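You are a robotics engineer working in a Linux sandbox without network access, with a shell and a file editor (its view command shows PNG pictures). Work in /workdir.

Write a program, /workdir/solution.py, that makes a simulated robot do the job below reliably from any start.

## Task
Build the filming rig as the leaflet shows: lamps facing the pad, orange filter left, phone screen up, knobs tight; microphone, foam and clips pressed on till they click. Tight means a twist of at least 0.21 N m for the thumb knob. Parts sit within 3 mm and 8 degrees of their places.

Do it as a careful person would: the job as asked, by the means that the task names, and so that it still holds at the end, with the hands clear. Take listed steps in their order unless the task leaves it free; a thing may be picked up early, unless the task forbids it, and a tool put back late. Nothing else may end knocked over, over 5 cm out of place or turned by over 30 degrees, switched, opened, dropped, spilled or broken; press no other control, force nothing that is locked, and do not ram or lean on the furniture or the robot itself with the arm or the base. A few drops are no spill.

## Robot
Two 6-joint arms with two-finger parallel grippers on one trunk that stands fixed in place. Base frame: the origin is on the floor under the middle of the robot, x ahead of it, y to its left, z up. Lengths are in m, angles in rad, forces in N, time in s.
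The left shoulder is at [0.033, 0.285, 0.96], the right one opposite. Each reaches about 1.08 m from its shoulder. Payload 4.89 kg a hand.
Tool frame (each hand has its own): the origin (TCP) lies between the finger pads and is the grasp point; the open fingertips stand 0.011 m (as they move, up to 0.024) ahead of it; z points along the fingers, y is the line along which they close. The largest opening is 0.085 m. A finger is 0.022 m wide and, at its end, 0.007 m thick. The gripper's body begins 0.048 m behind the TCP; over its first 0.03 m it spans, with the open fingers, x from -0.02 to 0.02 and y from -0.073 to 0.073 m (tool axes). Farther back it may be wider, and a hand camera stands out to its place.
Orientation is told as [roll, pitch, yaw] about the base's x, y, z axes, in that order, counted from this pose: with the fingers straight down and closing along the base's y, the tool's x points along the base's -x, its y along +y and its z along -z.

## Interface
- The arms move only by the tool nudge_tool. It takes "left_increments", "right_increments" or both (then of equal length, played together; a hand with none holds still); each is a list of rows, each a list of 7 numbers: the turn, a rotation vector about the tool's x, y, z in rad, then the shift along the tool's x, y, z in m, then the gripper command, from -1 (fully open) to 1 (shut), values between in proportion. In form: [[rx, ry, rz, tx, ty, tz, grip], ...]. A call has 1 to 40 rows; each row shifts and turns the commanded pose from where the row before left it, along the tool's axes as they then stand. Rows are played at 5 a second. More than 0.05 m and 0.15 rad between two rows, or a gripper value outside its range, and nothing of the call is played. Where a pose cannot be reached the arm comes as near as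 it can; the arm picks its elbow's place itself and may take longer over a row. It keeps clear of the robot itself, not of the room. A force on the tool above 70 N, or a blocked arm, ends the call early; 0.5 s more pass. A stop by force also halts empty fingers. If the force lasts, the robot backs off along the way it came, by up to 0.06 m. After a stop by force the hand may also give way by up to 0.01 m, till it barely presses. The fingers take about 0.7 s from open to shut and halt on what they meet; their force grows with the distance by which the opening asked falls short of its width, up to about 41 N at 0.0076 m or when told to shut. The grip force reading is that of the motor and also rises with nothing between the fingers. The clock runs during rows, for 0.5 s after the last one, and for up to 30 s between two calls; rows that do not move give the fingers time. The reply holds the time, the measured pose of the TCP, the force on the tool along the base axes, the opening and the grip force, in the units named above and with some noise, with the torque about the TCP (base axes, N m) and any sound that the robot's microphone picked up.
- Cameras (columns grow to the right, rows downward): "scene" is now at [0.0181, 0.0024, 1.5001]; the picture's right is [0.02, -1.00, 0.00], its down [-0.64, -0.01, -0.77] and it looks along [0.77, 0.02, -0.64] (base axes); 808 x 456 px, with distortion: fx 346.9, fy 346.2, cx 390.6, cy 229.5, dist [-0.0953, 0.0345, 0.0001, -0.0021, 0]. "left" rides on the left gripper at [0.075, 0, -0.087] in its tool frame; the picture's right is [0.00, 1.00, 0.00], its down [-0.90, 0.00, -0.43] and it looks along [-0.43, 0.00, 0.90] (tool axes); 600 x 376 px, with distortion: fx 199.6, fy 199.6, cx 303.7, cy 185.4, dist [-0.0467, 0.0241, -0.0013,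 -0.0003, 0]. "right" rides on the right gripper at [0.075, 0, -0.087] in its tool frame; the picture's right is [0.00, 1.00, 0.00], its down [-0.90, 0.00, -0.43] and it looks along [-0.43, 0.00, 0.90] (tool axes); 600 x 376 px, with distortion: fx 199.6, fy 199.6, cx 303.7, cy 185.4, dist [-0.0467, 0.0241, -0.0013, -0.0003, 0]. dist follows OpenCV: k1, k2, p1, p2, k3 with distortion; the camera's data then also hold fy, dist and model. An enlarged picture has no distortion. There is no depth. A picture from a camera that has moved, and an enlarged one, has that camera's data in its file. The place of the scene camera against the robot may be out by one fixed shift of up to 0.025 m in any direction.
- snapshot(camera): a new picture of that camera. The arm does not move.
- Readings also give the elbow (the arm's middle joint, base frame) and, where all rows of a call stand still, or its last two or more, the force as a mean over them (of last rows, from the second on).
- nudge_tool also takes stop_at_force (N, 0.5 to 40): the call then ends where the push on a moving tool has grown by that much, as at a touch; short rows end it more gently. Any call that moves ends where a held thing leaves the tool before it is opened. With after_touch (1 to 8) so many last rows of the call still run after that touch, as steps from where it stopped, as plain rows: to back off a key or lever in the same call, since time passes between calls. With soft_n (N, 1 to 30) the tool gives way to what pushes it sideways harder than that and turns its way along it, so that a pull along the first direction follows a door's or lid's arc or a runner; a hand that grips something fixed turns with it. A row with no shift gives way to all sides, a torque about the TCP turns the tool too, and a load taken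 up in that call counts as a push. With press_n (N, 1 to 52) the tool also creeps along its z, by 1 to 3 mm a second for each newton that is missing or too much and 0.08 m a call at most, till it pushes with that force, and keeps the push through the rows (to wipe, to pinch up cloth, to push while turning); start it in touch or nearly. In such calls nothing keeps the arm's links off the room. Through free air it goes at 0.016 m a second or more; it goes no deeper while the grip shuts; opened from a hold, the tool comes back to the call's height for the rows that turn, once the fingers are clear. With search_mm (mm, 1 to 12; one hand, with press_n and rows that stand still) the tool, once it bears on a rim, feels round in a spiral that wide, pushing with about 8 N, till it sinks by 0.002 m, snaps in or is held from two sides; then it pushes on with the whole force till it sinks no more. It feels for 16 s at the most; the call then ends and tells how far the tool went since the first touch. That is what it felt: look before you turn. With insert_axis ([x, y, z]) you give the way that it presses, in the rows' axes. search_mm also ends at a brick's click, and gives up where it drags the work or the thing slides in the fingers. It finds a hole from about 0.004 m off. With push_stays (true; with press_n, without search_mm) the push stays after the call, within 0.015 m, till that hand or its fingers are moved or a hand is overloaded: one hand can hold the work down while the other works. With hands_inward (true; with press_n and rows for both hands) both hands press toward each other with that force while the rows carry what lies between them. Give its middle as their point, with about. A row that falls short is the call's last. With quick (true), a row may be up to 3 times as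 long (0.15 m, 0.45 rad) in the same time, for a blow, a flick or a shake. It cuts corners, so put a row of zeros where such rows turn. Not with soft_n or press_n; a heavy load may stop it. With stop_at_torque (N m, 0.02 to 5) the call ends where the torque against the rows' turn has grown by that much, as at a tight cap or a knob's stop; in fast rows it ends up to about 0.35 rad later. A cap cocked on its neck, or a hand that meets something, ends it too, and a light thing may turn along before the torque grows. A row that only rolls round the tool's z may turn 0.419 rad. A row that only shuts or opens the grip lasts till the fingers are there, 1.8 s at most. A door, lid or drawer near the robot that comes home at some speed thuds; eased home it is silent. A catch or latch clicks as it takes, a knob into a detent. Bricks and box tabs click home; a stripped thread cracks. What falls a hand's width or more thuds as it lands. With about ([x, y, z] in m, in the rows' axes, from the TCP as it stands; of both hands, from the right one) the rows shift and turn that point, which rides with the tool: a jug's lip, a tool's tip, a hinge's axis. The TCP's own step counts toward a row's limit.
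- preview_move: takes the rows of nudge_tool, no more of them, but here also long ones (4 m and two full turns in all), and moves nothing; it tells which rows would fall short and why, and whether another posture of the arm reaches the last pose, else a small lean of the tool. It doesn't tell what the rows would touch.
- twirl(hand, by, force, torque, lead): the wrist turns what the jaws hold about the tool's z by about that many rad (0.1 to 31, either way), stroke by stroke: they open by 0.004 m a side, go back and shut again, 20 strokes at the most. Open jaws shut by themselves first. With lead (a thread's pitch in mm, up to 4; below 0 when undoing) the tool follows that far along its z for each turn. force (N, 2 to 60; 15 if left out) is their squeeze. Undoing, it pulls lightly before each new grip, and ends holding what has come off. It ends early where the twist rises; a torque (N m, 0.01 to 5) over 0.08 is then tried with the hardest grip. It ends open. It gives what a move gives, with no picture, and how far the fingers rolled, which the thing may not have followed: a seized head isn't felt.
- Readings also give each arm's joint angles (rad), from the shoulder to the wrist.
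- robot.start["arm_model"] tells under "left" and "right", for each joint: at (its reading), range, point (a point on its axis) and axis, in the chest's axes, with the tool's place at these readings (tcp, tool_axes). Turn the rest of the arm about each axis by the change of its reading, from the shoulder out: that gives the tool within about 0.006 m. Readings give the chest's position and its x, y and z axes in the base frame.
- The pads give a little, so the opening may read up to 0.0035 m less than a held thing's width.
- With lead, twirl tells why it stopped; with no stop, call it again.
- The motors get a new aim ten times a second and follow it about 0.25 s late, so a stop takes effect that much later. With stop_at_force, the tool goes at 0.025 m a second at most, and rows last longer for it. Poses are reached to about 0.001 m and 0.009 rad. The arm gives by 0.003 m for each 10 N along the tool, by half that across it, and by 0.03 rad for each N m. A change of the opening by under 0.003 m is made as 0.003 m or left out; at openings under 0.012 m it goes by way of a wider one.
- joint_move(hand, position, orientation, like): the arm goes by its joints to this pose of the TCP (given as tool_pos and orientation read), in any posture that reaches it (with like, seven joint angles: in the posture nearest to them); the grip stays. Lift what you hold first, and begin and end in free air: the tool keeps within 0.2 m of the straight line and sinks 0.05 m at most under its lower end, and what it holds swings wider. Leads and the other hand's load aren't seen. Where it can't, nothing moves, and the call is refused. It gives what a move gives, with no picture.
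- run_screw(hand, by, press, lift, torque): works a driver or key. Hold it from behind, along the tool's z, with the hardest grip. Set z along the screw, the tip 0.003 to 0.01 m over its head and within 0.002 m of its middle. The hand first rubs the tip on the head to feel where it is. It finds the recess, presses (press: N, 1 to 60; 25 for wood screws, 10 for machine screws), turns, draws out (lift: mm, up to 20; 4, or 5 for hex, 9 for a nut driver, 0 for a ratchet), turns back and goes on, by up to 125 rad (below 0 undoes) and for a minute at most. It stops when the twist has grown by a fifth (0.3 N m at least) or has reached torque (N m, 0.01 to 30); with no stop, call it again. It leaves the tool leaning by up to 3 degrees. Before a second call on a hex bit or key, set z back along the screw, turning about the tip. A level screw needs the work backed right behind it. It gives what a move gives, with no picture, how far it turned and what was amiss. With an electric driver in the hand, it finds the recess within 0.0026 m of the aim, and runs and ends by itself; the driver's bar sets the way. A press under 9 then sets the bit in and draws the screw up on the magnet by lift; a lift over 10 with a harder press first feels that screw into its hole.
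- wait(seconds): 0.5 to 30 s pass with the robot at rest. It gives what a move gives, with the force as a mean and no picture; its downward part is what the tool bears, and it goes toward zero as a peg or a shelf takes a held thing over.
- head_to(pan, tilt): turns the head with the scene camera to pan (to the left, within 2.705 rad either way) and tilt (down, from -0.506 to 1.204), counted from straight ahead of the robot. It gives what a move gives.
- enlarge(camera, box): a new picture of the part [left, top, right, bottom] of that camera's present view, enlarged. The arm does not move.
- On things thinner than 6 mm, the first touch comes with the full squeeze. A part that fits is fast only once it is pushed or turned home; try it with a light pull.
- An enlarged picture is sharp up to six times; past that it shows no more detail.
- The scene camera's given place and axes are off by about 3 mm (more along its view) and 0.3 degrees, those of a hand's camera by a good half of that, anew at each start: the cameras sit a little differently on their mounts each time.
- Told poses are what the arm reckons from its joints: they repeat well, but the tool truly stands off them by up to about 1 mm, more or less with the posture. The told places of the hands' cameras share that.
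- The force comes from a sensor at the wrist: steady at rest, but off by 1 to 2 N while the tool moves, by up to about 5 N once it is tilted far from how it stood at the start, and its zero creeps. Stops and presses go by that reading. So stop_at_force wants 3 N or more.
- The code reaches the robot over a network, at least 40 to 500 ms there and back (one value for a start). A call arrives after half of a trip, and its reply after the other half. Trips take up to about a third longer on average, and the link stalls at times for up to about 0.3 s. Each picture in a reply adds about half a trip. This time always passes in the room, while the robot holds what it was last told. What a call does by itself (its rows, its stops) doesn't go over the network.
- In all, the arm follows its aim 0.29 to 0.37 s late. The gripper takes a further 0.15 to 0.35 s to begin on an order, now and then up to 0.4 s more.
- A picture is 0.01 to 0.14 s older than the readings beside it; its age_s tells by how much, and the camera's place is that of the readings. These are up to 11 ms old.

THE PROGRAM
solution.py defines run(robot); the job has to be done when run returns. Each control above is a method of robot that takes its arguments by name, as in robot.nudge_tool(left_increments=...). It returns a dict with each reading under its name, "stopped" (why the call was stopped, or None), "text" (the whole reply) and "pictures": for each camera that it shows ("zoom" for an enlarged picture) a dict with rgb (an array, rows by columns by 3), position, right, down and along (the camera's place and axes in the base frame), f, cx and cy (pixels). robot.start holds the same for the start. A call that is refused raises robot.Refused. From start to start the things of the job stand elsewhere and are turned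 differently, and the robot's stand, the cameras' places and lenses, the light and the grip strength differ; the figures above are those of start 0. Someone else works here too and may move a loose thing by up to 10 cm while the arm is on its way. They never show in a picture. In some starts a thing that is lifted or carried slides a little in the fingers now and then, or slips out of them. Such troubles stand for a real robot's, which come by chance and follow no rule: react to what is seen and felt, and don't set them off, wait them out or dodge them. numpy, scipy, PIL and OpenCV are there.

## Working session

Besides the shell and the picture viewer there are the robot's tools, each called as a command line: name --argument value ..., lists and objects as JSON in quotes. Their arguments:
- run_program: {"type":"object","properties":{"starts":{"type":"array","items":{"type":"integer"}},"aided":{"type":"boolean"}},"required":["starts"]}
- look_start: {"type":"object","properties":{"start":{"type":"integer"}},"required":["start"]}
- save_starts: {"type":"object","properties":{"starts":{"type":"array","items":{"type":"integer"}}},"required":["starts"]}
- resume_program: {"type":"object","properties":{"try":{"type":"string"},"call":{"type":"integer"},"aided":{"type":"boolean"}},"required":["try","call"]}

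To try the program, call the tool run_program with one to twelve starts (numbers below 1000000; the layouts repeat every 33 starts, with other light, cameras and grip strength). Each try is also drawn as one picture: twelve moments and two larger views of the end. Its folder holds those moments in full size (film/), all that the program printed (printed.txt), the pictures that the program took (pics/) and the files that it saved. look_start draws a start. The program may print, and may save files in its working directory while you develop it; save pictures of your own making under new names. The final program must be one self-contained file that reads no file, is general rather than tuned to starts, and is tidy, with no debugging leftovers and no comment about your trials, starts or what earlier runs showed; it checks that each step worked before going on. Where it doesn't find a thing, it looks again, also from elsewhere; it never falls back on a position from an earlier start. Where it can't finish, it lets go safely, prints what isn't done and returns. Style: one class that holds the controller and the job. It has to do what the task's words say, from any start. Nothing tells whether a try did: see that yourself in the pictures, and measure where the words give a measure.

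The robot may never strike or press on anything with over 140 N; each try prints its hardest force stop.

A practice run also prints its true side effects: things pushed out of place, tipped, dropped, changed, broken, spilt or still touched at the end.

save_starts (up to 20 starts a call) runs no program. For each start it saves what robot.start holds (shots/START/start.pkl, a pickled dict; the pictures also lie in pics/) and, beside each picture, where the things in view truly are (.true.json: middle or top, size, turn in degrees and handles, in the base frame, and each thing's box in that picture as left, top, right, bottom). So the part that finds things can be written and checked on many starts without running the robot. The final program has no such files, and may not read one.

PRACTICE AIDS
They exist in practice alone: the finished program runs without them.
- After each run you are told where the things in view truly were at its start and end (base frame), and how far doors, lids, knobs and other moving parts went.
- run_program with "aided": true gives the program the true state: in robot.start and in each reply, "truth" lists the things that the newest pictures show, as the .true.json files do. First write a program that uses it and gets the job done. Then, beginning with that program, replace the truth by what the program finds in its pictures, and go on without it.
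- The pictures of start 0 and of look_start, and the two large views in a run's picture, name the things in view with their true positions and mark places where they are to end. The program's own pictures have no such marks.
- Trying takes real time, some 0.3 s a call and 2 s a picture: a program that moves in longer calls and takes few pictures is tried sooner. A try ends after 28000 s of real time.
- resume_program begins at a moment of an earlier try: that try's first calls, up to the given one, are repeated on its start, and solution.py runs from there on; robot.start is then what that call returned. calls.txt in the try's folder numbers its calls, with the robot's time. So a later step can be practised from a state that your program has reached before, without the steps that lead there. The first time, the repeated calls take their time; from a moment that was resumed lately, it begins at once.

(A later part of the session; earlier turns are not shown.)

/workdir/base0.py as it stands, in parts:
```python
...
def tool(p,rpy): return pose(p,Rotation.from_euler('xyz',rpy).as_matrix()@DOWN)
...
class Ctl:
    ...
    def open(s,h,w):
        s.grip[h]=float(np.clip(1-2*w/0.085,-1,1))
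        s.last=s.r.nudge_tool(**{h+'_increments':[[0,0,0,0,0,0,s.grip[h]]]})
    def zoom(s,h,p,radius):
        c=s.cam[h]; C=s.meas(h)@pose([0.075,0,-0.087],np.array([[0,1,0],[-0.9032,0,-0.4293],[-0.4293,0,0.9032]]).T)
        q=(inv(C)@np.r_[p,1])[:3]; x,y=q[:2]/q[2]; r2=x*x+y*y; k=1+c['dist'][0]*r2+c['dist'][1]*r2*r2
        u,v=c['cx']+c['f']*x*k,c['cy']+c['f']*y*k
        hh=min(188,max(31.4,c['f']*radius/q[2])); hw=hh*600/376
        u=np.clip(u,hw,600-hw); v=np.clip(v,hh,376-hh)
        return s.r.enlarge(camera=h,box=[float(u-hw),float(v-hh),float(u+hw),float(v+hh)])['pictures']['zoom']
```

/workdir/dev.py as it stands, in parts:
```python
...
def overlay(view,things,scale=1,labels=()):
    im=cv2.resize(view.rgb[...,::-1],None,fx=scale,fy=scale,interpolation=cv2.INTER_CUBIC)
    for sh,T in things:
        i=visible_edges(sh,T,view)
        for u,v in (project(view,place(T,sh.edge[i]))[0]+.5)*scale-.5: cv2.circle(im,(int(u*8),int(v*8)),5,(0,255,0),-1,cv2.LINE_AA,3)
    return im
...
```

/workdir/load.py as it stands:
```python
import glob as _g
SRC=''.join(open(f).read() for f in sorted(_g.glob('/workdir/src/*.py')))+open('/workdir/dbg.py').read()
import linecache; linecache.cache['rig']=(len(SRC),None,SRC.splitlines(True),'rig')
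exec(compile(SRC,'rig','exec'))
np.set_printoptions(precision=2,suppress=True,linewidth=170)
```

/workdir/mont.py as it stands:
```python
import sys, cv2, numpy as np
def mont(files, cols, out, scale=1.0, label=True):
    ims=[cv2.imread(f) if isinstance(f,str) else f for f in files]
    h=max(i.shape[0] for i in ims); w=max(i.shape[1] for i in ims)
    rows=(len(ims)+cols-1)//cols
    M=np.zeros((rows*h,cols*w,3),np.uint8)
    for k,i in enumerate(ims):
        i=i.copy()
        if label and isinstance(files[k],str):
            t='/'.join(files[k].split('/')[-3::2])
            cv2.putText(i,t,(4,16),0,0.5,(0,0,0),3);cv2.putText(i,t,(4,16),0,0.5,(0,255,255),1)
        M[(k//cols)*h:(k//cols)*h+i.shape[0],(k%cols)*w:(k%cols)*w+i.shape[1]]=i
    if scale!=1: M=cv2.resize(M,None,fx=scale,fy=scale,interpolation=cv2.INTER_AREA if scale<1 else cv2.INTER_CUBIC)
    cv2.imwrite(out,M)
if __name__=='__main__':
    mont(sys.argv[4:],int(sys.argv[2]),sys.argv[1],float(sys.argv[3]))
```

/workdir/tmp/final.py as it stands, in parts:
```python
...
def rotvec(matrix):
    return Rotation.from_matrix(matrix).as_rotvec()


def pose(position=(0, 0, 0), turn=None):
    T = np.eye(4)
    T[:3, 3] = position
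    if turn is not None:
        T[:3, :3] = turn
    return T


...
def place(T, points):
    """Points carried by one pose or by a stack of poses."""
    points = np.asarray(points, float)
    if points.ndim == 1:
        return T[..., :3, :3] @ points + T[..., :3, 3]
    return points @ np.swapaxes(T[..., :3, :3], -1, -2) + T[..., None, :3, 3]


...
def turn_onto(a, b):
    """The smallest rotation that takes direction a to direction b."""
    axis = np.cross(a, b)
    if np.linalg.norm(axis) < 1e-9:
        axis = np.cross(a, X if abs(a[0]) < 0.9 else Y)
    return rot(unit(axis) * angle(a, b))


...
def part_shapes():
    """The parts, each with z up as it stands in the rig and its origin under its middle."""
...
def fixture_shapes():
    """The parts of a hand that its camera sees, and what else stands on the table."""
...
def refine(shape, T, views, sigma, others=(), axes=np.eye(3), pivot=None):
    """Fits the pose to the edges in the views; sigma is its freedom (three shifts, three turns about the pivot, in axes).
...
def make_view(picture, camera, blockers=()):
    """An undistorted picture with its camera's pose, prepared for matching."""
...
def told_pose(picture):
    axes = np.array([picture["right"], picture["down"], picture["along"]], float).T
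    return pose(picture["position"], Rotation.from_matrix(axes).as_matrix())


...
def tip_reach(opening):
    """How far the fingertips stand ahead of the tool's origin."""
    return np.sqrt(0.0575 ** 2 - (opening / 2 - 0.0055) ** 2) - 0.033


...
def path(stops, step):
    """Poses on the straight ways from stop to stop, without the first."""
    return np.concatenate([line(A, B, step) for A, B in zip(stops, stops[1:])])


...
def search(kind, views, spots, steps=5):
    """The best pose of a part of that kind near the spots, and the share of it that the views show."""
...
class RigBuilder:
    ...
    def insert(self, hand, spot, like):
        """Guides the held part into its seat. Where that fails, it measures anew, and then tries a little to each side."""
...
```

View /workdir/tmp/m.png

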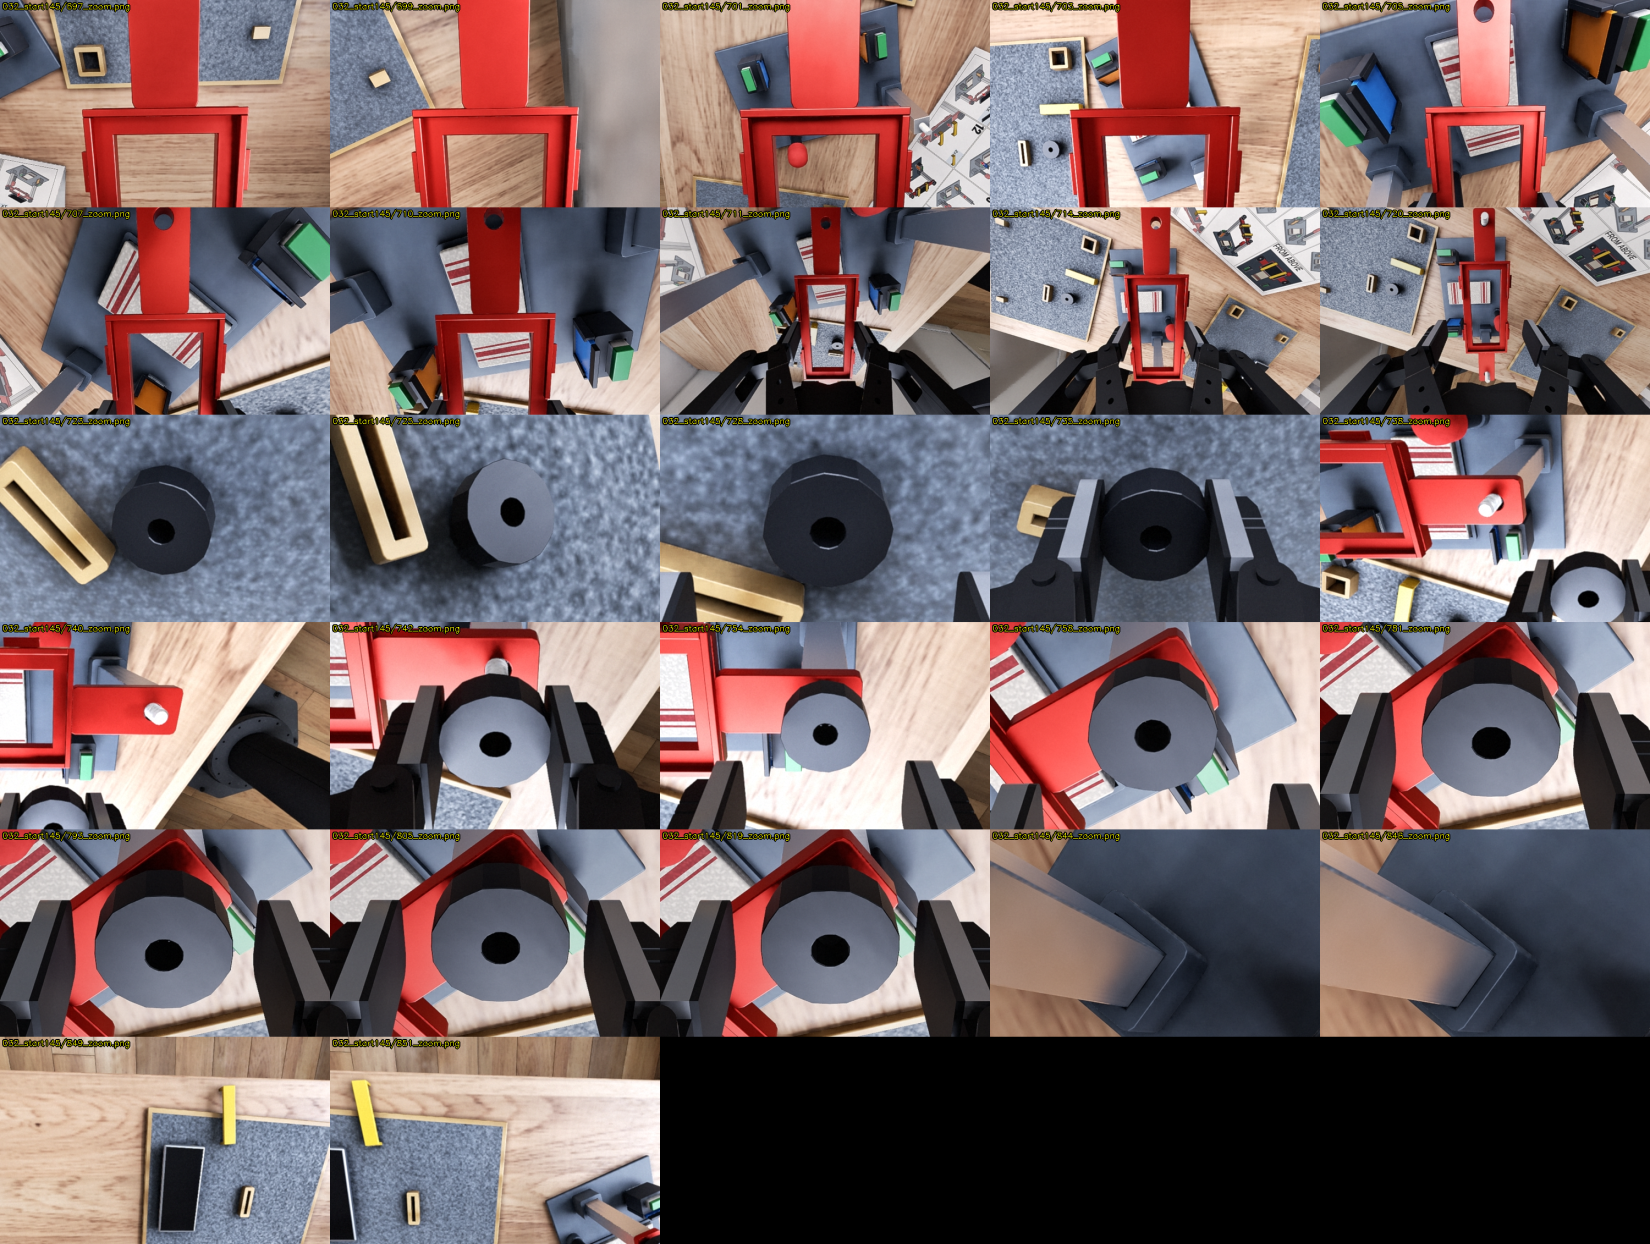

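```bash
cd /workdir && export OMP_NUM_THREADS=1 PYTHONPATH=.:$PYTHONPATH && cat > zooms.py <<'E'
"""zooms.py run from to [cols scale]: montage of a try's enlarged pictures between two calls"""
import glob,sys,cv2,numpy as np
run,a,b=sys.argv[1],int(sys.argv[2]),int(sys.argv[3]); cols=int(sys.argv[4]) if len(sys.argv)>4 else 6; sc=float(sys.argv[5]) if len(sys.argv)>5 else .45
fs=sorted(glob.glob(f'/workdir/runs/{run}/pics/*zoom.png'),key=lambda f:int(f.split('/')[-1].split('_')[0]))
cs=[l.split() for l in open(f'/workdir/runs/{run}/calls.txt') if 'enlarge' in l]
ims=[]
for f,c in zip(fs,cs):
    if a<=int(c[0])<=b:
        im=cv2.resize(cv2.imread(f),(int(600*sc),int(376*sc)),interpolation=cv2.INTER_AREA); t='%s @%s'%(c[0],c[1])
        cv2.putText(im,t,(3,14),0,.5,(0,0,0),3); cv2.putText(im,t,(3,14),0,.5,(0,255,255)); ims.append(im)
ims+=[0*ims[0]]*(-len(ims)%cols)
cv2.imwrite('/workdir/tmp/m.png',np.vstack([np.hstack(ims[i:i+cols]) for i in range(0,len(ims),cols)]))
E
python zooms.py 032_start145 482 639
```

```text
(no output)
```

View /workdir/tmp/m.png

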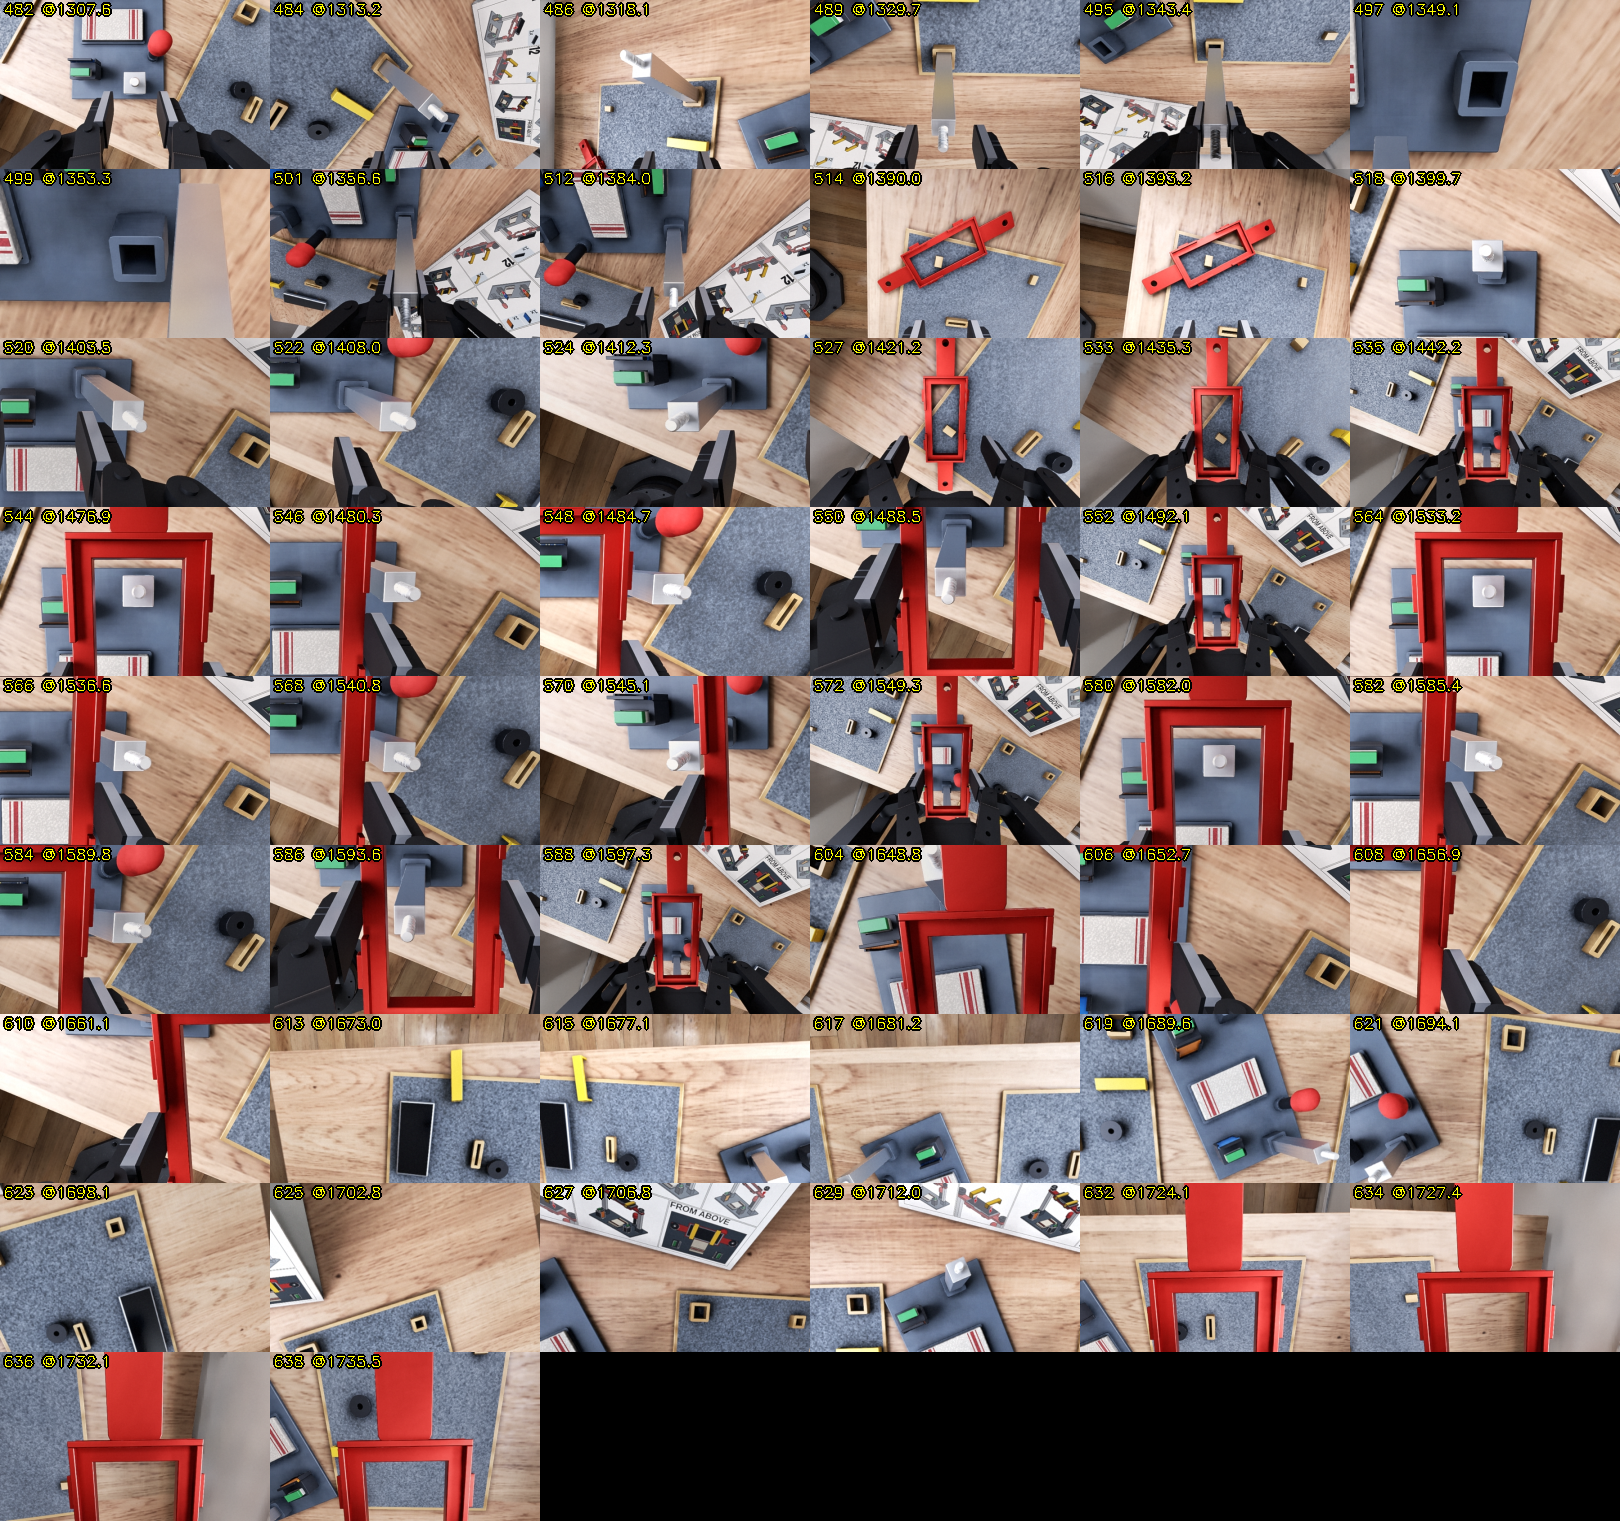

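```bash
cd /workdir && sed -n 533,606p runs/032_start145/calls.txt | awk '{printf "%s:%s%s ",$1,$2,($4=="enlarge"?"E":"")}'; echo; ls runs/032_start145/pics | grep -v json | awk -F_ '$1>=560 && $1<=665' | tr '\n' ' '; grep -n -A22 "PLAN bridge" logs/033_start145.log | cut -c1-190; grep -A50 "PLAN bridge" logs/033_start145.log | tail -28| cut -c1-190
```

```text
533:1435.3E 534:1441.7 535:1442.2E 536:1444.5 537:1446.7 538:1448.8 539:1450.9 540:1453.7 541:1471.5 542:1473.7 543:1476.4 544:1476.9E 545:1479.8 546:1480.3E 547:1484.1 548:1484.7E 549:1488.0 550:1488.5E 551:1491.6 552:1492.1E 553:1494.4 554:1496.5 555:1498.7 556:1501.0 557:1503.0 558:1505.2 559:1507.4 560:1510.1 561:1527.9 562:1530.1 563:1532.7 564:1533.2E 565:1536.1 566:1536.6E 567:1540.3 568:1540.8E 569:1544.5 570:1545.1E 571:1548.8 572:1549.3E 573:1551.6 574:1554.0 575:1556.1 576:1558.9 577:1576.7 578:1578.8 579:1581.5 580:1582.0E 581:1584.8 582:1585.4E 583:1589.3 584:1589.8E 585:1593.1 586:1593.6E 587:1596.7 588:1597.3E 589:1599.6 590:1601.7 591:1603.9 592:1606.0 593:1608.1 594:1610.3 595:1612.5 596:1614.6 597:1616.8 598:1619.0 599:1621.2 600:1624.0 601:1643.0 602:1645.5 603:1648.3 604:1648.8E 605:1652.2 606:1652.7E 
565_zoom.png 567_zoom.png 569_zoom.png 571_zoom.png 573_zoom.png 575_zoom.png 577_zoom.png 580_zoom.png 586_zoom.png 588_zoom.png 598_zoom.png 600_zoom.png 602_zoom.png 604_zoom.png 606_zoom.png 619_zoom.png 621_zoom.png 623_zoom.png 625_zoom.png 627_zoom.png 635_zoom.png 637_zoom.png 639_zoom.png 641_zoom.png 643_zoom.png 660_zoom.png 662_zoom.png 664_zoom.png 499: 377  1065 PLAN bridge 2.77 left True tilt [14.67 15.  ] w 62.80
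500- 378  1072    play left 16 {} miss [-0.4 -0.  -0.6] [ 0.1 -0.2 -0. ] F [-0.1 -0.1 -0.1] open 35.2 
501- 380  1076    play left 9 {} miss [0.1 0.4 0.1] [ 0.1 -0.2 -0. ] F [-0.3 -0.6 -0.4] open 35.2 
502- 381  1076   peek spread 0.51
503- 381  1076 host upright 2 support 0.91 d [-0.25  1.43 -0.33] r [ 0.13  0.2  -0.01] lean [0.19 0.14]
504- 382  1080    play left 10 {} miss [-0.1  0.4 -0.7] [ 0.1 -0.2 -0. ] F [ 0.3 -0.3 -0.3] open 35.2 
505- 384  1084    play left 10 {} miss [-0.2  0.5 -0.6] [ 0.1 -0.2 -0. ] F [-0.3 -0.6 -0.5] open 35.2 
506- 385  1084   peek spread 0.47
507- 385  1084 host upright 2 support 0.94 d [0.51 0.98 0.02] r [-0.07  0.19 -0.  ] lean [0.04 0.01]
508- 386  1087    play left 1 {} miss [-0.1  0.2 -0.2] [ 0.1 -0.2 -0. ] F [-0.1 -0.3 -0.3] open 83.2 
509- 387  1093    play left 23 {} miss [1.  0.7 1. ] [-0.  -0.2  0. ] F [-0.4 -0.1  0. ] open 83.2 
510- 388  1093 pick bridge left gap 82.8 support 0.96 d [-0.3  1.5  0.2] r [-0.1  0.   0.1]
511- 389  1096    play left 4 {} miss [0.1 0.2 1.1] [ 0.  -0.2 -0. ] F [-0.3 -0.7 -0.1] open 83.2 
512- 389  1096    settle [0.26 0.4  0.12]
513- 390  1098    play left 5 {} miss [-0.1  0.1  0.2] [ 0.  -0.2 -0. ] F [-0.5 -0.5 -0.2] open 83.2 
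514- 390  1098    settle [0.01 0.1  0.02]
515- 391  1102    play left 14 {'stop_at_force': 7} miss [-0.4  0.6 -0. ] [ 0.  -0.2 -0. ] F [-0.6 -0.5 -0.4] open 83.2 
516- 392  1104    play left 1 {} miss [-0.1  0.   0.4] [ 0.1 -0.2 -0. ] F [-0.5  0.   0. ] open 62.9 
517- 393  1108    play left 9 {'stop_at_force': 20} miss [-0. -0. -0.] [ 0.2 -0.2 -0. ] F [-0.6 -0.2 -1.8] open 62.9 
518- 394  1108 hold [0.93 0.89 0.88 0.81 0.78 0.71 0.67] d [ 0.  -0.1 -0.1] r [ 0.1 -0.2 -0. ] open 62.9 1 
519- 395  1114    play left 22 {} miss [-0.4 -0.6 -0.8] [0.2 0.  0. ] F [-0.8 -0.3 -1.7] open 62.9 
520- 396  1114 hold [0.94 0.9  0.89 0.82 0.9  0.73 0.77] d [ 0. -0. -0.] r [ 0.1 -0.1  0. ] open 62.9 2 
521- 397  1117    play left 4 {} miss [-0.4 -0.5 -0.7] [ 0.2  0.1 -0. ] F [-0.8 -0.2 -1.5] open 62.9 
 397  1117    settle [-0.44 -0.47  0.  ]
 398  1120    play left 5 {} miss [-0.   0.2 -0.6] [ 0.2  0.1 -0. ] F [-0.8 -0.5 -1.7] open 62.9 
 398  1120    settle [-0.04  0.33  0.  ]
 399  1122    play left 5 {} miss [ 0.2 -0.7  0.1] [ 0.2  0.1 -0. ] F [-0.7 -0.7 -2.1] open 62.9 
 399  1122    settle [ 0.06 -0.57  0.  ]
 400  1124    play left 5 {} miss [-0.6  0.  -0.2] [ 0.2  0.1 -0. ] F [-0.1 -0.6 -2. ] open 62.9 
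 400  1124    settle [-0.64  0.13  0.  ]
 401  1126    play left 5 {} miss [ 0.2  0.4 -0.3] [ 0.2  0.1 -0. ] F [-0.4 -0.4 -1.9] open 62.9 
 401  1126    settle [0.16 0.43 0.  ]
 402  1128    play left 5 {} miss [-0.3 -0.7 -0.5] [ 0.2  0.1 -0. ] F [-0.8 -0.4 -1.9] open 62.9 
 402  1128    settle [-0.34 -0.57  0.  ]
 403  1130    play left 5 {} miss [-0.4  0.4 -0.1] [ 0.2  0.1 -0. ] F [-0.6 -0.5 -2.2] open 62.9 
 403  1130    settle [-0.44  0.43  0.  ]
 404  1133    play left 5 {} miss [ 0.2 -0.4 -0.2] [ 0.2  0.1 -0. ] F [-0.8 -0.1 -2. ] open 62.9 
 404  1133    settle [ 0.16 -0.37  0.  ]
 405  1135    play left 5 {} miss [ 0.2  0.4 -0.3] [ 0.2  0.1 -0. ] F [-0.4 -0.4 -2.1] open 62.9 
 405  1135    settle [0.16 0.53 0.  ]
 406  1137    play left 5 {} miss [ 0.1 -0.7 -0.4] [ 0.2  0.1 -0. ] F [-0.7 -0.4 -1.8] open 62.9 
 406  1137    settle [ 0.06 -0.57  0.  ]
 407  1139    play left 5 {} miss [0.2 0.6 0.2] [ 0.2  0.1 -0. ] F [-0.7  0.  -2.2] open 62.9 
 408  1145    play left 30 {'stop_at_force': 6} miss [ 0.6 -0.5  8.5] [ 0.1  0.2 -0. ] F [-0.1 -0.6  0.1] open 62.9 stopped=stopped in row 26 (left hand): FORCE
 408  1145 IN short 0.5 off [ 0.3 -0.7  0.5] r [ 0.1  0.1 -0. ] F [-0.1 -0.6  0.1]
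 409  1147    play left 1 {} miss [ 0.6  0.3 -0.1] [ 0.1  0.2 -0. ] F [-0.6  0.1  0.1] open 78.5 
 410  1150    play left 6 {} miss [ 0.   0.3 -0.4] [ 0.1  0.2 -0. ] F [-0.7  0.2 -0.4] open 78.5 
 411  1150 RESULT bridge 1 0.93 [-0.46  0.53  0.07] 0.6 deg
 411  1150 ==== checkpoint knob real 708 cpu 116 MB 362
 412  1158    play left 28 {} miss [ 0.2 -0.6  0.6] [ 0.2 -0.1 -0. ] F [-0.9 -0.1 -0.6] open 78.5 
 413  1163    play right 19 {} miss [ 0.1  1.3 -0.2] [ 0.1 -0.2  0.1] F [-1.8  0.3  0.9] open 35.2 
```

```bash
cd /workdir && export OMP_NUM_THREADS=1 PYTHONPATH=.:$PYTHONPATH && cat runs/032_start145/pics/565_zoom.json; echo; cat runs/032_start145/pics/000_left.json; ls runs/032_start145/pics | grep -v json | sort -n | head -30 | tr '\n' ' '
```

```text
{"position": [0.8544, 0.0864, 1.0029], "right": [0.9088, 0.4173, -0.0047], "down": [0.321, -0.6919, 0.6467], "along": [0.2665, -0.5892, -0.7627], "f": 339.5, "cx": 296.3, "cy": 231.0, "age_s": 0.121}
{"position": [0.4588, 0.1711, 1.1509], "right": [-0.001, 1.0, 0.0], "down": [0.903, 0.0009, 0.4296], "along": [0.4296, 0.0004, -0.903], "f": 199.6, "cx": 303.7, "cy": 185.4, "fy": 199.6, "dist": [-0.0467, 0.0241, -0.0013, -0.0003, 0], "model": "radial", "age_s": 0.12}000_left.png 000_right.png 000_scene.png 004_zoom.png 005_zoom.png 008_zoom.png 010_zoom.png 013_zoom.png 016_zoom.png 018_zoom.png 021_zoom.png 023_zoom.png 026_zoom.png 030_zoom.png 031_zoom.png 034_zoom.png 037_zoom.png 039_zoom.png 042_zoom.png 044_zoom.png 049_zoom.png 051_zoom.png 055_zoom.png 058_zoom.png 062_zoom.png 068_zoom.png 071_zoom.png 073_zoom.png 075_zoom.png 086_zoom.png 
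```

```bash
cd /workdir && export OMP_NUM_THREADS=1 PYTHONPATH=.:$PYTHONPATH && cat > plain.py <<'E'
"""views of a try without dev logs"""
from dev import *
class Plain:
    def __init__(s,run):
        s.d=f'/workdir/runs/{run}/'
        fs=sorted(glob.glob(s.d+'pics/*zoom.png'),key=lambda f:int(f.split('/')[-1].split('_')[0]))
        cs=[int(l.split()[0]) for l in open(s.d+'calls.txt') if 'enlarge' in l]
        s.files=dict(zip(cs,fs)); s.models=fixture_shapes(); s.shapes=part_shapes()
        s.told=pose((0.075,0,-0.087),Rotation.from_matrix(np.array([[0,1,0],[-.903,0,-.4296],[-.4296,0,.903]]).T).as_matrix()); s.mount={}
    def pic(s,c):
        p=json.load(open(s.files[c][:-3]+'json')); p['rgb']=cv2.imread(s.files[c])[...,::-1].copy(); return p
    def calibrate(s,hand,c):
        p=s.pic(c); v=make_view(p,told_pose(p)); tool=told_pose(p)@inv(s.told)
        T,sup=refine(s.models['fingertips'],tool,[v],[.0025]*3+[.004]*3); s.mount[hand]=inv(T)@v.pose; return sup
    def view(s,hand,c,gap=None,load=None):
        p=s.pic(c); tool=told_pose(p)@inv(s.told); bl=[]
        if gap is not None: bl=[(s.models["finger"], tool @ pose((0, side * gap / 2, tip_reach(gap)), rot(Z * np.pi * (side < 0)))) for side in (-1, 1)] + [(s.models["palm"], tool)]
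        if load: bl.append((load[0],tool@load[1]))
        v=make_view(p,tool@s.mount[hand],bl); v.tool=tool; return v
E
cat > tmp/t4.py <<'E'
from plain import *
P=Plain('032_start145'); print(P.calibrate('left',23))
up,br=P.shapes['upright'],P.shapes['bridge']
base=pose((0.787,-0.034,TABLE),rot(np.radians(-156+0)*Z)) 
def up0(s,base): return base@pose((s*.11,.03,.0098))
for yaw in (-156,24,-66,114):
    B=pose((0.787,-0.034,TABLE),rot(np.radians(yaw)*Z)); print(yaw,[up0(s,B)[:3,3].round(3) for s in(-1,1)])
B=pose((0.787,-0.034,TABLE),rot(np.radians(-156)*Z))
ims=[]
v=P.view('left',535,.063); 
# bridge in hand
U={}
for s,cs in ((-1,(518,520)),(1,(522,524))):
    vs=[P.view('left',c,.035) for c in cs]
    T,sup=refine(up,up0(s,B),vs,[.002,.002,.001,.01,.01,.02],pivot=.16*Z); U[s]=T
    print(s,sup,1000*place(T,.171*Z),'lean',np.degrees(T[:2,2]),'foot',1000*T[:3,3]); ims+=[overlay(w,[(up,T)]) for w in vs]
print('span',1000*np.linalg.norm(place(U[1],.171*Z)-place(U[-1],.171*Z)))
mid=(place(U[1],.171*Z)+place(U[-1],.171*Z))/2
for c in (535,552,572,588):
    v=P.view('left',c,.063)
    G=pose(mid+.006*Z,turn_onto(B[:3,0],(U[1]-U[-1])[:3,3]*[1,1,0])@B[:3,:3])
    T,sup=refine(br,G,[v],[.002,.002,.002,.02,.02,.02]); H=inv(v.tool)@T
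    print(c,round(sup,2),'holes-studs',[(1000*(place(T,s*.11*X)-place(U[s],.171*Z))).round(1) for s in(-1,1)],'hold',1000*H[:3,3],np.degrees(rotvec(H[:3,:3])))
    ims.append(overlay(v,[(br,T),(up,U[1]),(up,U[-1])]))
cv2.imwrite('tmp/m.png',np.vstack([np.hstack(ims[i:i+2]) for i in range(0,8,2)]))
E
python tmp/t4.py
```

```text
0.9057049562782049
-156 [array([ 0.9 , -0.02,  0.75]), array([ 0.7 , -0.11,  0.75])]
24 [array([ 0.67, -0.05,  0.75]), array([0.88, 0.04, 0.75])]
-66 [array([0.77, 0.08, 0.75]), array([ 0.86, -0.12,  0.75])]
114 [array([ 0.8 , -0.15,  0.75]), array([0.71, 0.05, 0.75])]
-1 0.8999738953615489 [899.17 -15.06 920.71] lean [ 0.13 -0.14] foot [898.77 -14.63 749.71]
1 0.9005608052717453 [ 698.78 -106.15  920.56] lean [ 0.23 -0.06] foot [ 698.08 -105.98  749.56]
span 220.11841386083827
535 0.9 holes-studs [array([-0.4,  1.7,  7.4]), array([-0.2,  1.6,  7.5])] hold [-0.78 -0.13 24.  ] [ -0.06 164.86   0.61]
552 0.89 holes-studs [array([-1.3,  1.8,  5.5]), array([-1.4,  2.3,  7.6])] hold [-0.81 -0.09 23.81] [  0.01 164.67   0.46]
572 0.9 holes-studs [array([-1.9,  1.2,  6.2]), array([-1.5,  0.7,  8. ])] hold [-0.82 -0.12 23.8 ] [ -0.06 164.3    0.64]
588 0.9 holes-studs [array([-0.5,  3.4,  6.5]), array([0.2, 2.2, 8.2])] hold [-1.03 -0.12 23.79] [ -0.06 164.04   1.01]
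```

View /workdir/tmp/m.png

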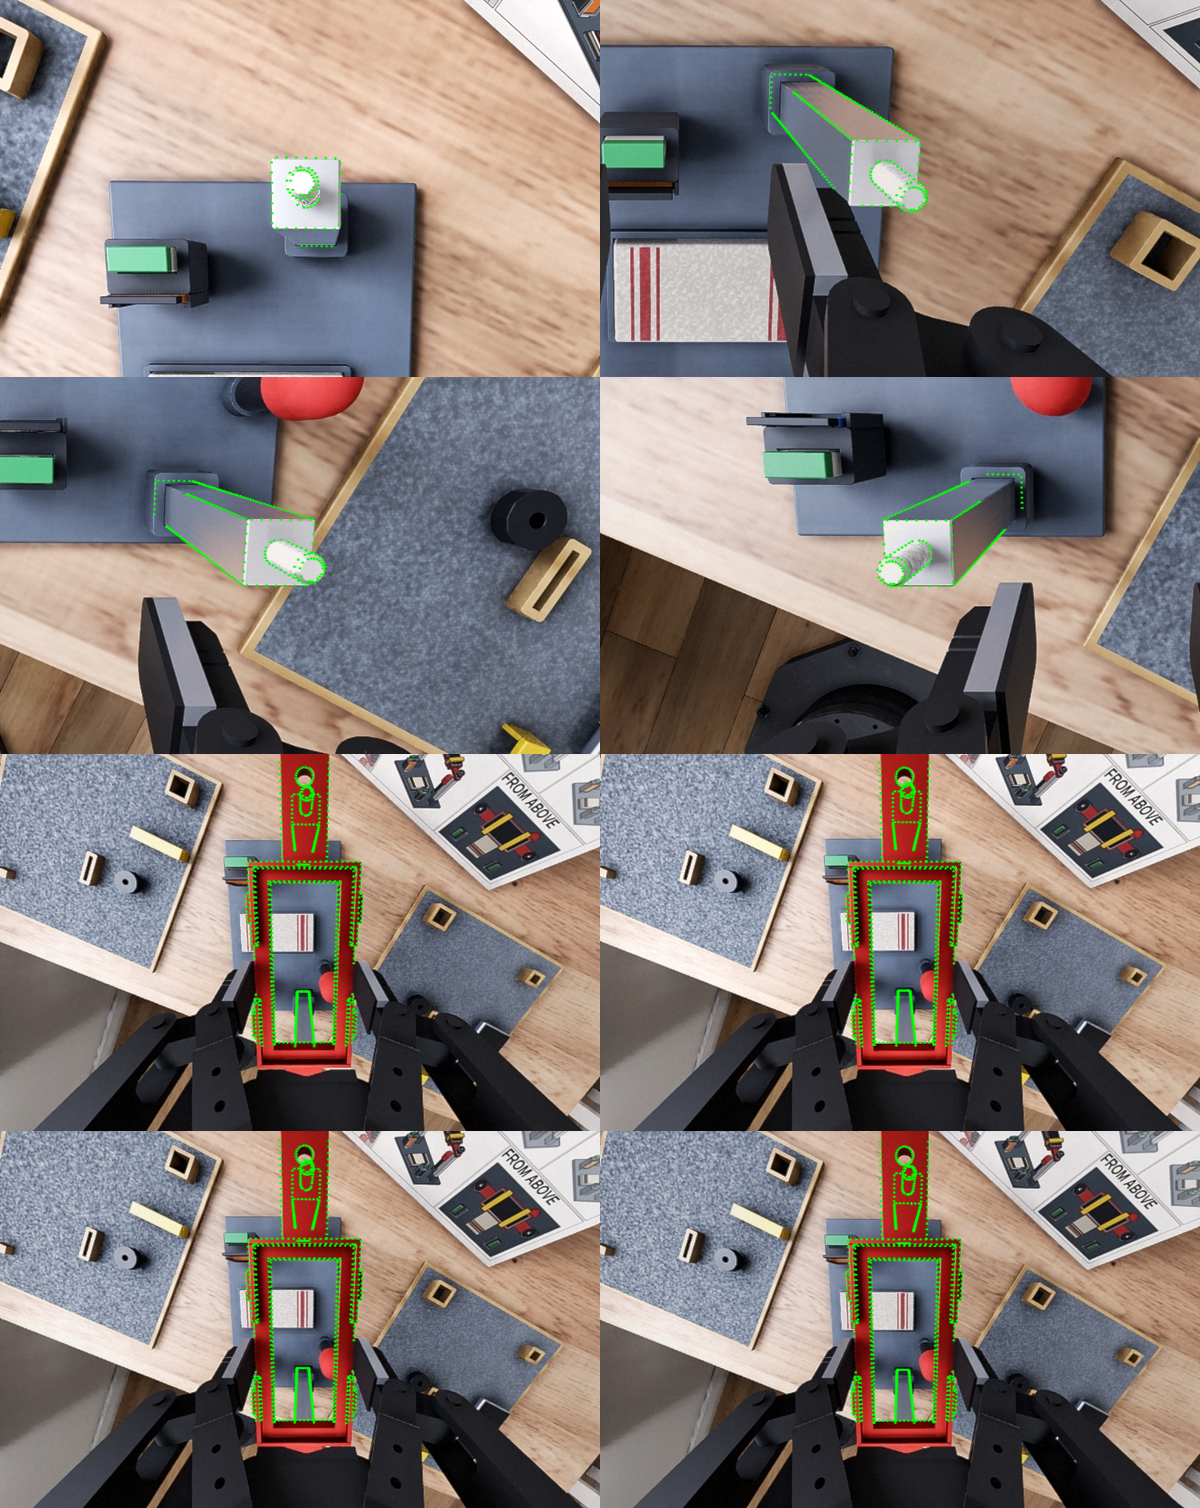

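```bash
cd /workdir && cat > tmp/t5.py <<'E'
import glob,re,collections
res=collections.defaultdict(list)
for f in sorted(glob.glob('logs/02[4-9]*.log')+glob.glob('logs/03*.log')):
    kind=None; seq=''
    for l in list(open(f))+['0 0 ==== checkpoint end']:
        m=re.search(r'==== checkpoint (\w+)',l)
        if m:
            if seq: res[kind].append((f[5:-4],seq))
            kind=m[1]; seq=''
        m=re.search(r' IN (searched )?short (\S+)',l)
        if m: seq+=('s' if m[1] else ' ')+m[2]
for k,v in res.items():
    bad=[x for x in v if 's' in x[1] or x[1].count(' ')>1]
    print(k,len(v),len(bad),bad)
E
python tmp/t5.py | cut -c1-1500
```

```text
base 52 10 [('024_start11', ' 3.4s0.5'), ('024_start26', ' 3.1s3.1 3.1s3.2 5.2s2.9'), ('026_start2', ' 5.0s2.2'), ('027_start6', ' 4.9s3.0 5.0s2.8'), ('027_start9', ' 3.5s2.6'), ('028_start13', ' 5.3s3.0 5.1s2.9'), ('028_start18', ' 3.1s3.0 3.0s3.1 3.1s3.2 5.2s2.8'), ('028_start19', ' 3.0s3.1 2.9s3.1 3.7s3.0 3.2s3.3 4.2s3.1 3.2s3.0'), ('028_start21', ' 5.2s2.6'), ('033_start154', ' 5.1s2.1')]
microphone 56 36 [('024_start11', ' 13.2s-0.3'), ('024_start29', ' 13.5s0.5'), ('026_start2', ' 13.6s0.1'), ('026_start4', ' 12.5s-0.5'), ('027_start16', ' 12.1s-1.1'), ('027_start45', ' 11.7s-0.1'), ('027_start6', ' 13.6s1.0'), ('027_start8', ' 13.8s-0.0'), ('028_start13', ' 14.9s1.0'), ('028_start17', ' 12.0s-0.5'), ('028_start18', ' 11.2s-1.4'), ('028_start21', ' 13.9s0.4'), ('028_start22', ' 13.7s0.3'), ('028_start4', ' 14.5s1.5'), ('029_start19', ' 14.4s1.9'), ('029_start24', ' 13.9s0.8'), ('029_start25', ' 17.0s3.7'), ('029_start27', ' 14.4s0.9'), ('029_start28', ' 5.3s0.4'), ('030_start125', ' 13.0s-0.7'), ('030_start130', ' 13.7s1.0'), ('030_start135', ' 13.8s1.2'), ('030_start139', ' 13.2s0.9'), ('030_start143', ' 15.3s2.6'),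 ('031_start133', ' 12.8s-0.8'), ('031_start134', ' 13.2s-0.6'), ('031_start137', ' 7.8s0.8'), ('031_start138', ' 13.5s0.7'), ('031_start140', ' 12.7s0.5'), ('031_start142', ' 13.3s-0.1'), ('033_start145', ' 13.3s0.3'), ('033_start149', ' 16.1s3.0'), ('033_start150', ' 12.6s-0.4'), ('033_start151', ' 12.4s0.0'), ('033_start152', ' 13.8s0.9'), ('033_start154', ' 12.4s-0.1')]
foam 56 31 [('024_start11', ' 13.7s-0.9'), ('024_start26', ' 14.5s-1.6'), ('024_start29', ' 14.1s-0.8'), ('024_start3', ' 14.4s-1.7'), ('026_start4', ' 14.1s-0.9'), ('026_start5', ' 13.3s-0.3'), ('027_start6', ' 11.9s-0.6'), ('027_start8', ' 15.5s5.1'), ('027_start9', ' 14.7s-0.8'), ('028_start13', ' 14.0s-1.9'), ('028_start17', ' 13.5s-1.2'), ('028_start18', ' 14.2s-0.4'), ('028_start19', ' 12.6s-1.5'), ('028_start22', ' 6.0s-4.1'), ('028_start4', ' 14.5s-0.8'), ('029_start20', ' 11.7s-2.1'), ('029_start23', ' 15.4s0.1'), ('029_start24', ' 15.0s-1.9'), ('029_start27', ' 13.6s-1.0'), ('030_start125', ' 14.5s-0.6'), ('030_start130', ' 17.0s1.3'), ('030_start132', ' 15.1s-0.8'), ('030_start139', ' 13.3s-1.3'), ('031_start134', ' 14.5s0.1'), ('031_start138', ' 15.2s-0.3'), ('031_start140', ' 5.5s1.2'), ('031_start142', ' 11.8s2.1'), ('033_start145', ' 16.0s0.8'), ('033_start152', ' 13.9s-1.1'), ('033_start154', ' 14.8s-0.4'), ('033_start155', ' 15.0s0.2')]
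lamp 111 3 [('024_start26', ' 18.0s-1.6'), ('027_start6', ' 18.7s-2.9'), ('027_start8', ' 18.0s-2.6')]
battery 110 13 [('026_start1', ' 23.5s-0.5'), ('026_start5', ' 23.8s-0.4'), ('027_start8', ' 22.8s-0.2'), ('028_start17', ' 23.4s-0.6'), ('029_start23', ' 22.7s-1.2'), ('029_start24', ' 22.8s-1.4'), ('030_start123', ' 23.4s-0.3'), ('030_start130', ' 24.5s1.4'), ('030_start131', ' 23.3s-0.5'), ('030_start135', ' 22.7s-1.3'), ('031_start140', ' 25.4s1.4'), ('033_start150', ' 23.2s-0.5'), ('033_start150', ' 26.1s2.1')]
orange 110 21 [('024_start29', ' 35.8s-1.2'), ('024_start3', ' 36.8s-0.7'), ('026_start2', ' 36.3s-0.4'), ('026_start4', ' 35.1s0.9'), ('026_start5', ' 36.8s-1.7'), ('027_start8', ' 38.3s0.4'), ('028_start13', ' 36.0s-0.3'), ('029_start19', ' 36.7s-0.4'), ('029_start23', ' 36.4s35.1 36.4s-0.7'), ('029_start24', ' 36.0s-1.2'), ('030_start131', ' 33.1s-0.7'), ('030_start132', ' 36.5s-0.4'), ('030_start132', ' 37.0s-0.1'), ('030_start135', ' 36.5s-0.9'), ('031_start137', ' 36.5s-0.9'), ('031_start138', ' 36.8s-0.8'), ('031_start141', ' 36.2s-0.8'), ('033_start145', ' 36.9s-0.2'), ('033_start152', ' 36.4s-0.7'), ('033_start153', ' 35.0s0.2'), ('033_start155', ' 37.3s0.2')]
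upright 109 11 [('026_start1', ' 27.2s-0.3'), ('026_start5', ' 29.7s-0.2'), ('027_start8', ' 28.9s28.0 26.7s-1.3'), ('027_start9', ' 28.2s-1.8'), ('028_start13', ' 30.2s-0.1'), ('028_start4', ' 29.1s-0.5'), ('029_start23', ' 29.6s-0.8'), ('029_start24', ' 28.2s26.8 28.1s-2.2'), ('029_start27', ' 24.1s22.4 -3.5'), ('033_start145', ' 30.1s0.2'), ('033_start150', ' 28.4s-1.7')]
bridge 54 5 [('026_start4', ' 10.8s-0.6'), ('028_start13', ' 21.9s12.0'), ('028_start19', ' 10.7s-1.2'), ('030_start132', ' 10.8s-0.6'), ('030_start139', ' 10.4s-1.7')]
knob 104 4 [('024_start3', ' 5.3s5.1 -1.5'), ('031_start142', ' 2.7s-3.2'), ('031_start142', ' 2.9s-2.2'), ('033_start145', ' 6.5s-0.1')]
phone 54 10 [('024_start26', ' 8.0s5.0 9.6s4.2 6.3s4.3 5.2s0.8'), ('026_start1', ' 5.6s3.2'), ('027_start45', ' 5.0s1.1'), ('027_start9', ' 5.5s2.3'), ('028_start17', ' 6.4s1.2'), ('028_start19', ' 12.0s4.6 10.4s2.8'), ('029_start23', ' 5.5s2.6'), ('031_start138', ' 5.5s1.8'), ('031_start141', ' 4.8s1.8'), ('033_start150', ' 4.8s4.8 4.5')]
clip 110 6 [('028_start19', ' 8.0s8.1 16.5s7.1 16.6s8.5 17.2s16.2 16.7s7.5 8.8s7.7'), ('028_start19', ' 7.3s7.3 7.1s7.2 6.9s5.7'), ('029_start19', ' 7.4s2.0'), ('029_start23', ' 7.4s1.5'), ('031_start141', ' 6.5s6.4 6.8s6.5 6.3s6.5 1.9'), ('033_start155', ' 10.1s2.5')]
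pad 7 3 [('024_start3', ' 4.2s2.1'), ('028_start19', ' 4.0s3.9 3.9s3.8 3.7s5.1 3.7s3.8 4.0s4.2 4.0s3.9'), ('028_start19', ' 3.8s3.9 3.8s3.8')]
```

```bash
cd /workdir && cat > solution.py <<'E'
import os,sys; sys.path.insert(0,'/workdir')
os.environ['OMP_NUM_THREADS']='1'
from plain import *
def run(robot):
    print(robot.start['text'][:900])
    P=Plain('032_start145'); P.calibrate('left',23)
    up,br=P.shapes['upright'],P.shapes['bridge']
    B=pose((0.787,-0.034,TABLE),rot(np.radians(-156)*Z)); U={}
    for s,cs in ((-1,(518,520)),(1,(522,524))):
        U[s]=refine(up,B@pose((s*.11,.03,.0098)),[P.view('left',c,.035) for c in cs],[.002,.002,.001,.01,.01,.02],pivot=.16*Z)[0]
    mid=(place(U[1],.171*Z)+place(U[-1],.171*Z))/2
    G=pose(mid+.006*Z,turn_onto(B[:3,0],(U[1]-U[-1])[:3,3]*[1,1,0])@B[:3,:3])
    v=P.view('left',535,.063); H=inv(v.tool)@refine(br,G,[v],[.002,.002,.002,.02,.02,.02])[0]
    def tool(r): return pose(r['left_tool_pos'],Rotation.from_euler('xyz',r['left_orientation']).as_matrix()@DOWN)
    def say(tag,r):
        T=tool(r)@H
        print(tag,[(1000*(place(T,s*.11*X)-place(U[s],.171*Z))).round(1) for s in(-1,1)],r['left_ft_force'],r['left_ft_torque'],r['stopped'])
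    say('start',robot.start)
    r=robot.enlarge(camera='left',box=[250,0,360,69]); print([t for t in r.get('truth',[]) if 'upright' in t['name'] or 'bridge' in t['name']])
    d=-Z@tool(r)[:3,:3]*.0013
    r=robot.nudge_tool(left_increments=[[0,0,0,*d,1]]*26+[[0]*6+[1]]*2,stop_at_force=6); say('creep',r)
    robot.enlarge(camera='left',box=[250,0,360,69])
    r=robot.nudge_tool(left_increments=[[0]*6+[1]],press_n=10,search_mm=3,insert_axis=(d/.0013).tolist()); say('search',r); print(r['text'][:500])
    robot.enlarge(camera='left',box=[250,0,360,69]); robot.snapshot(camera='left')
E
```

```text
(no output)
```

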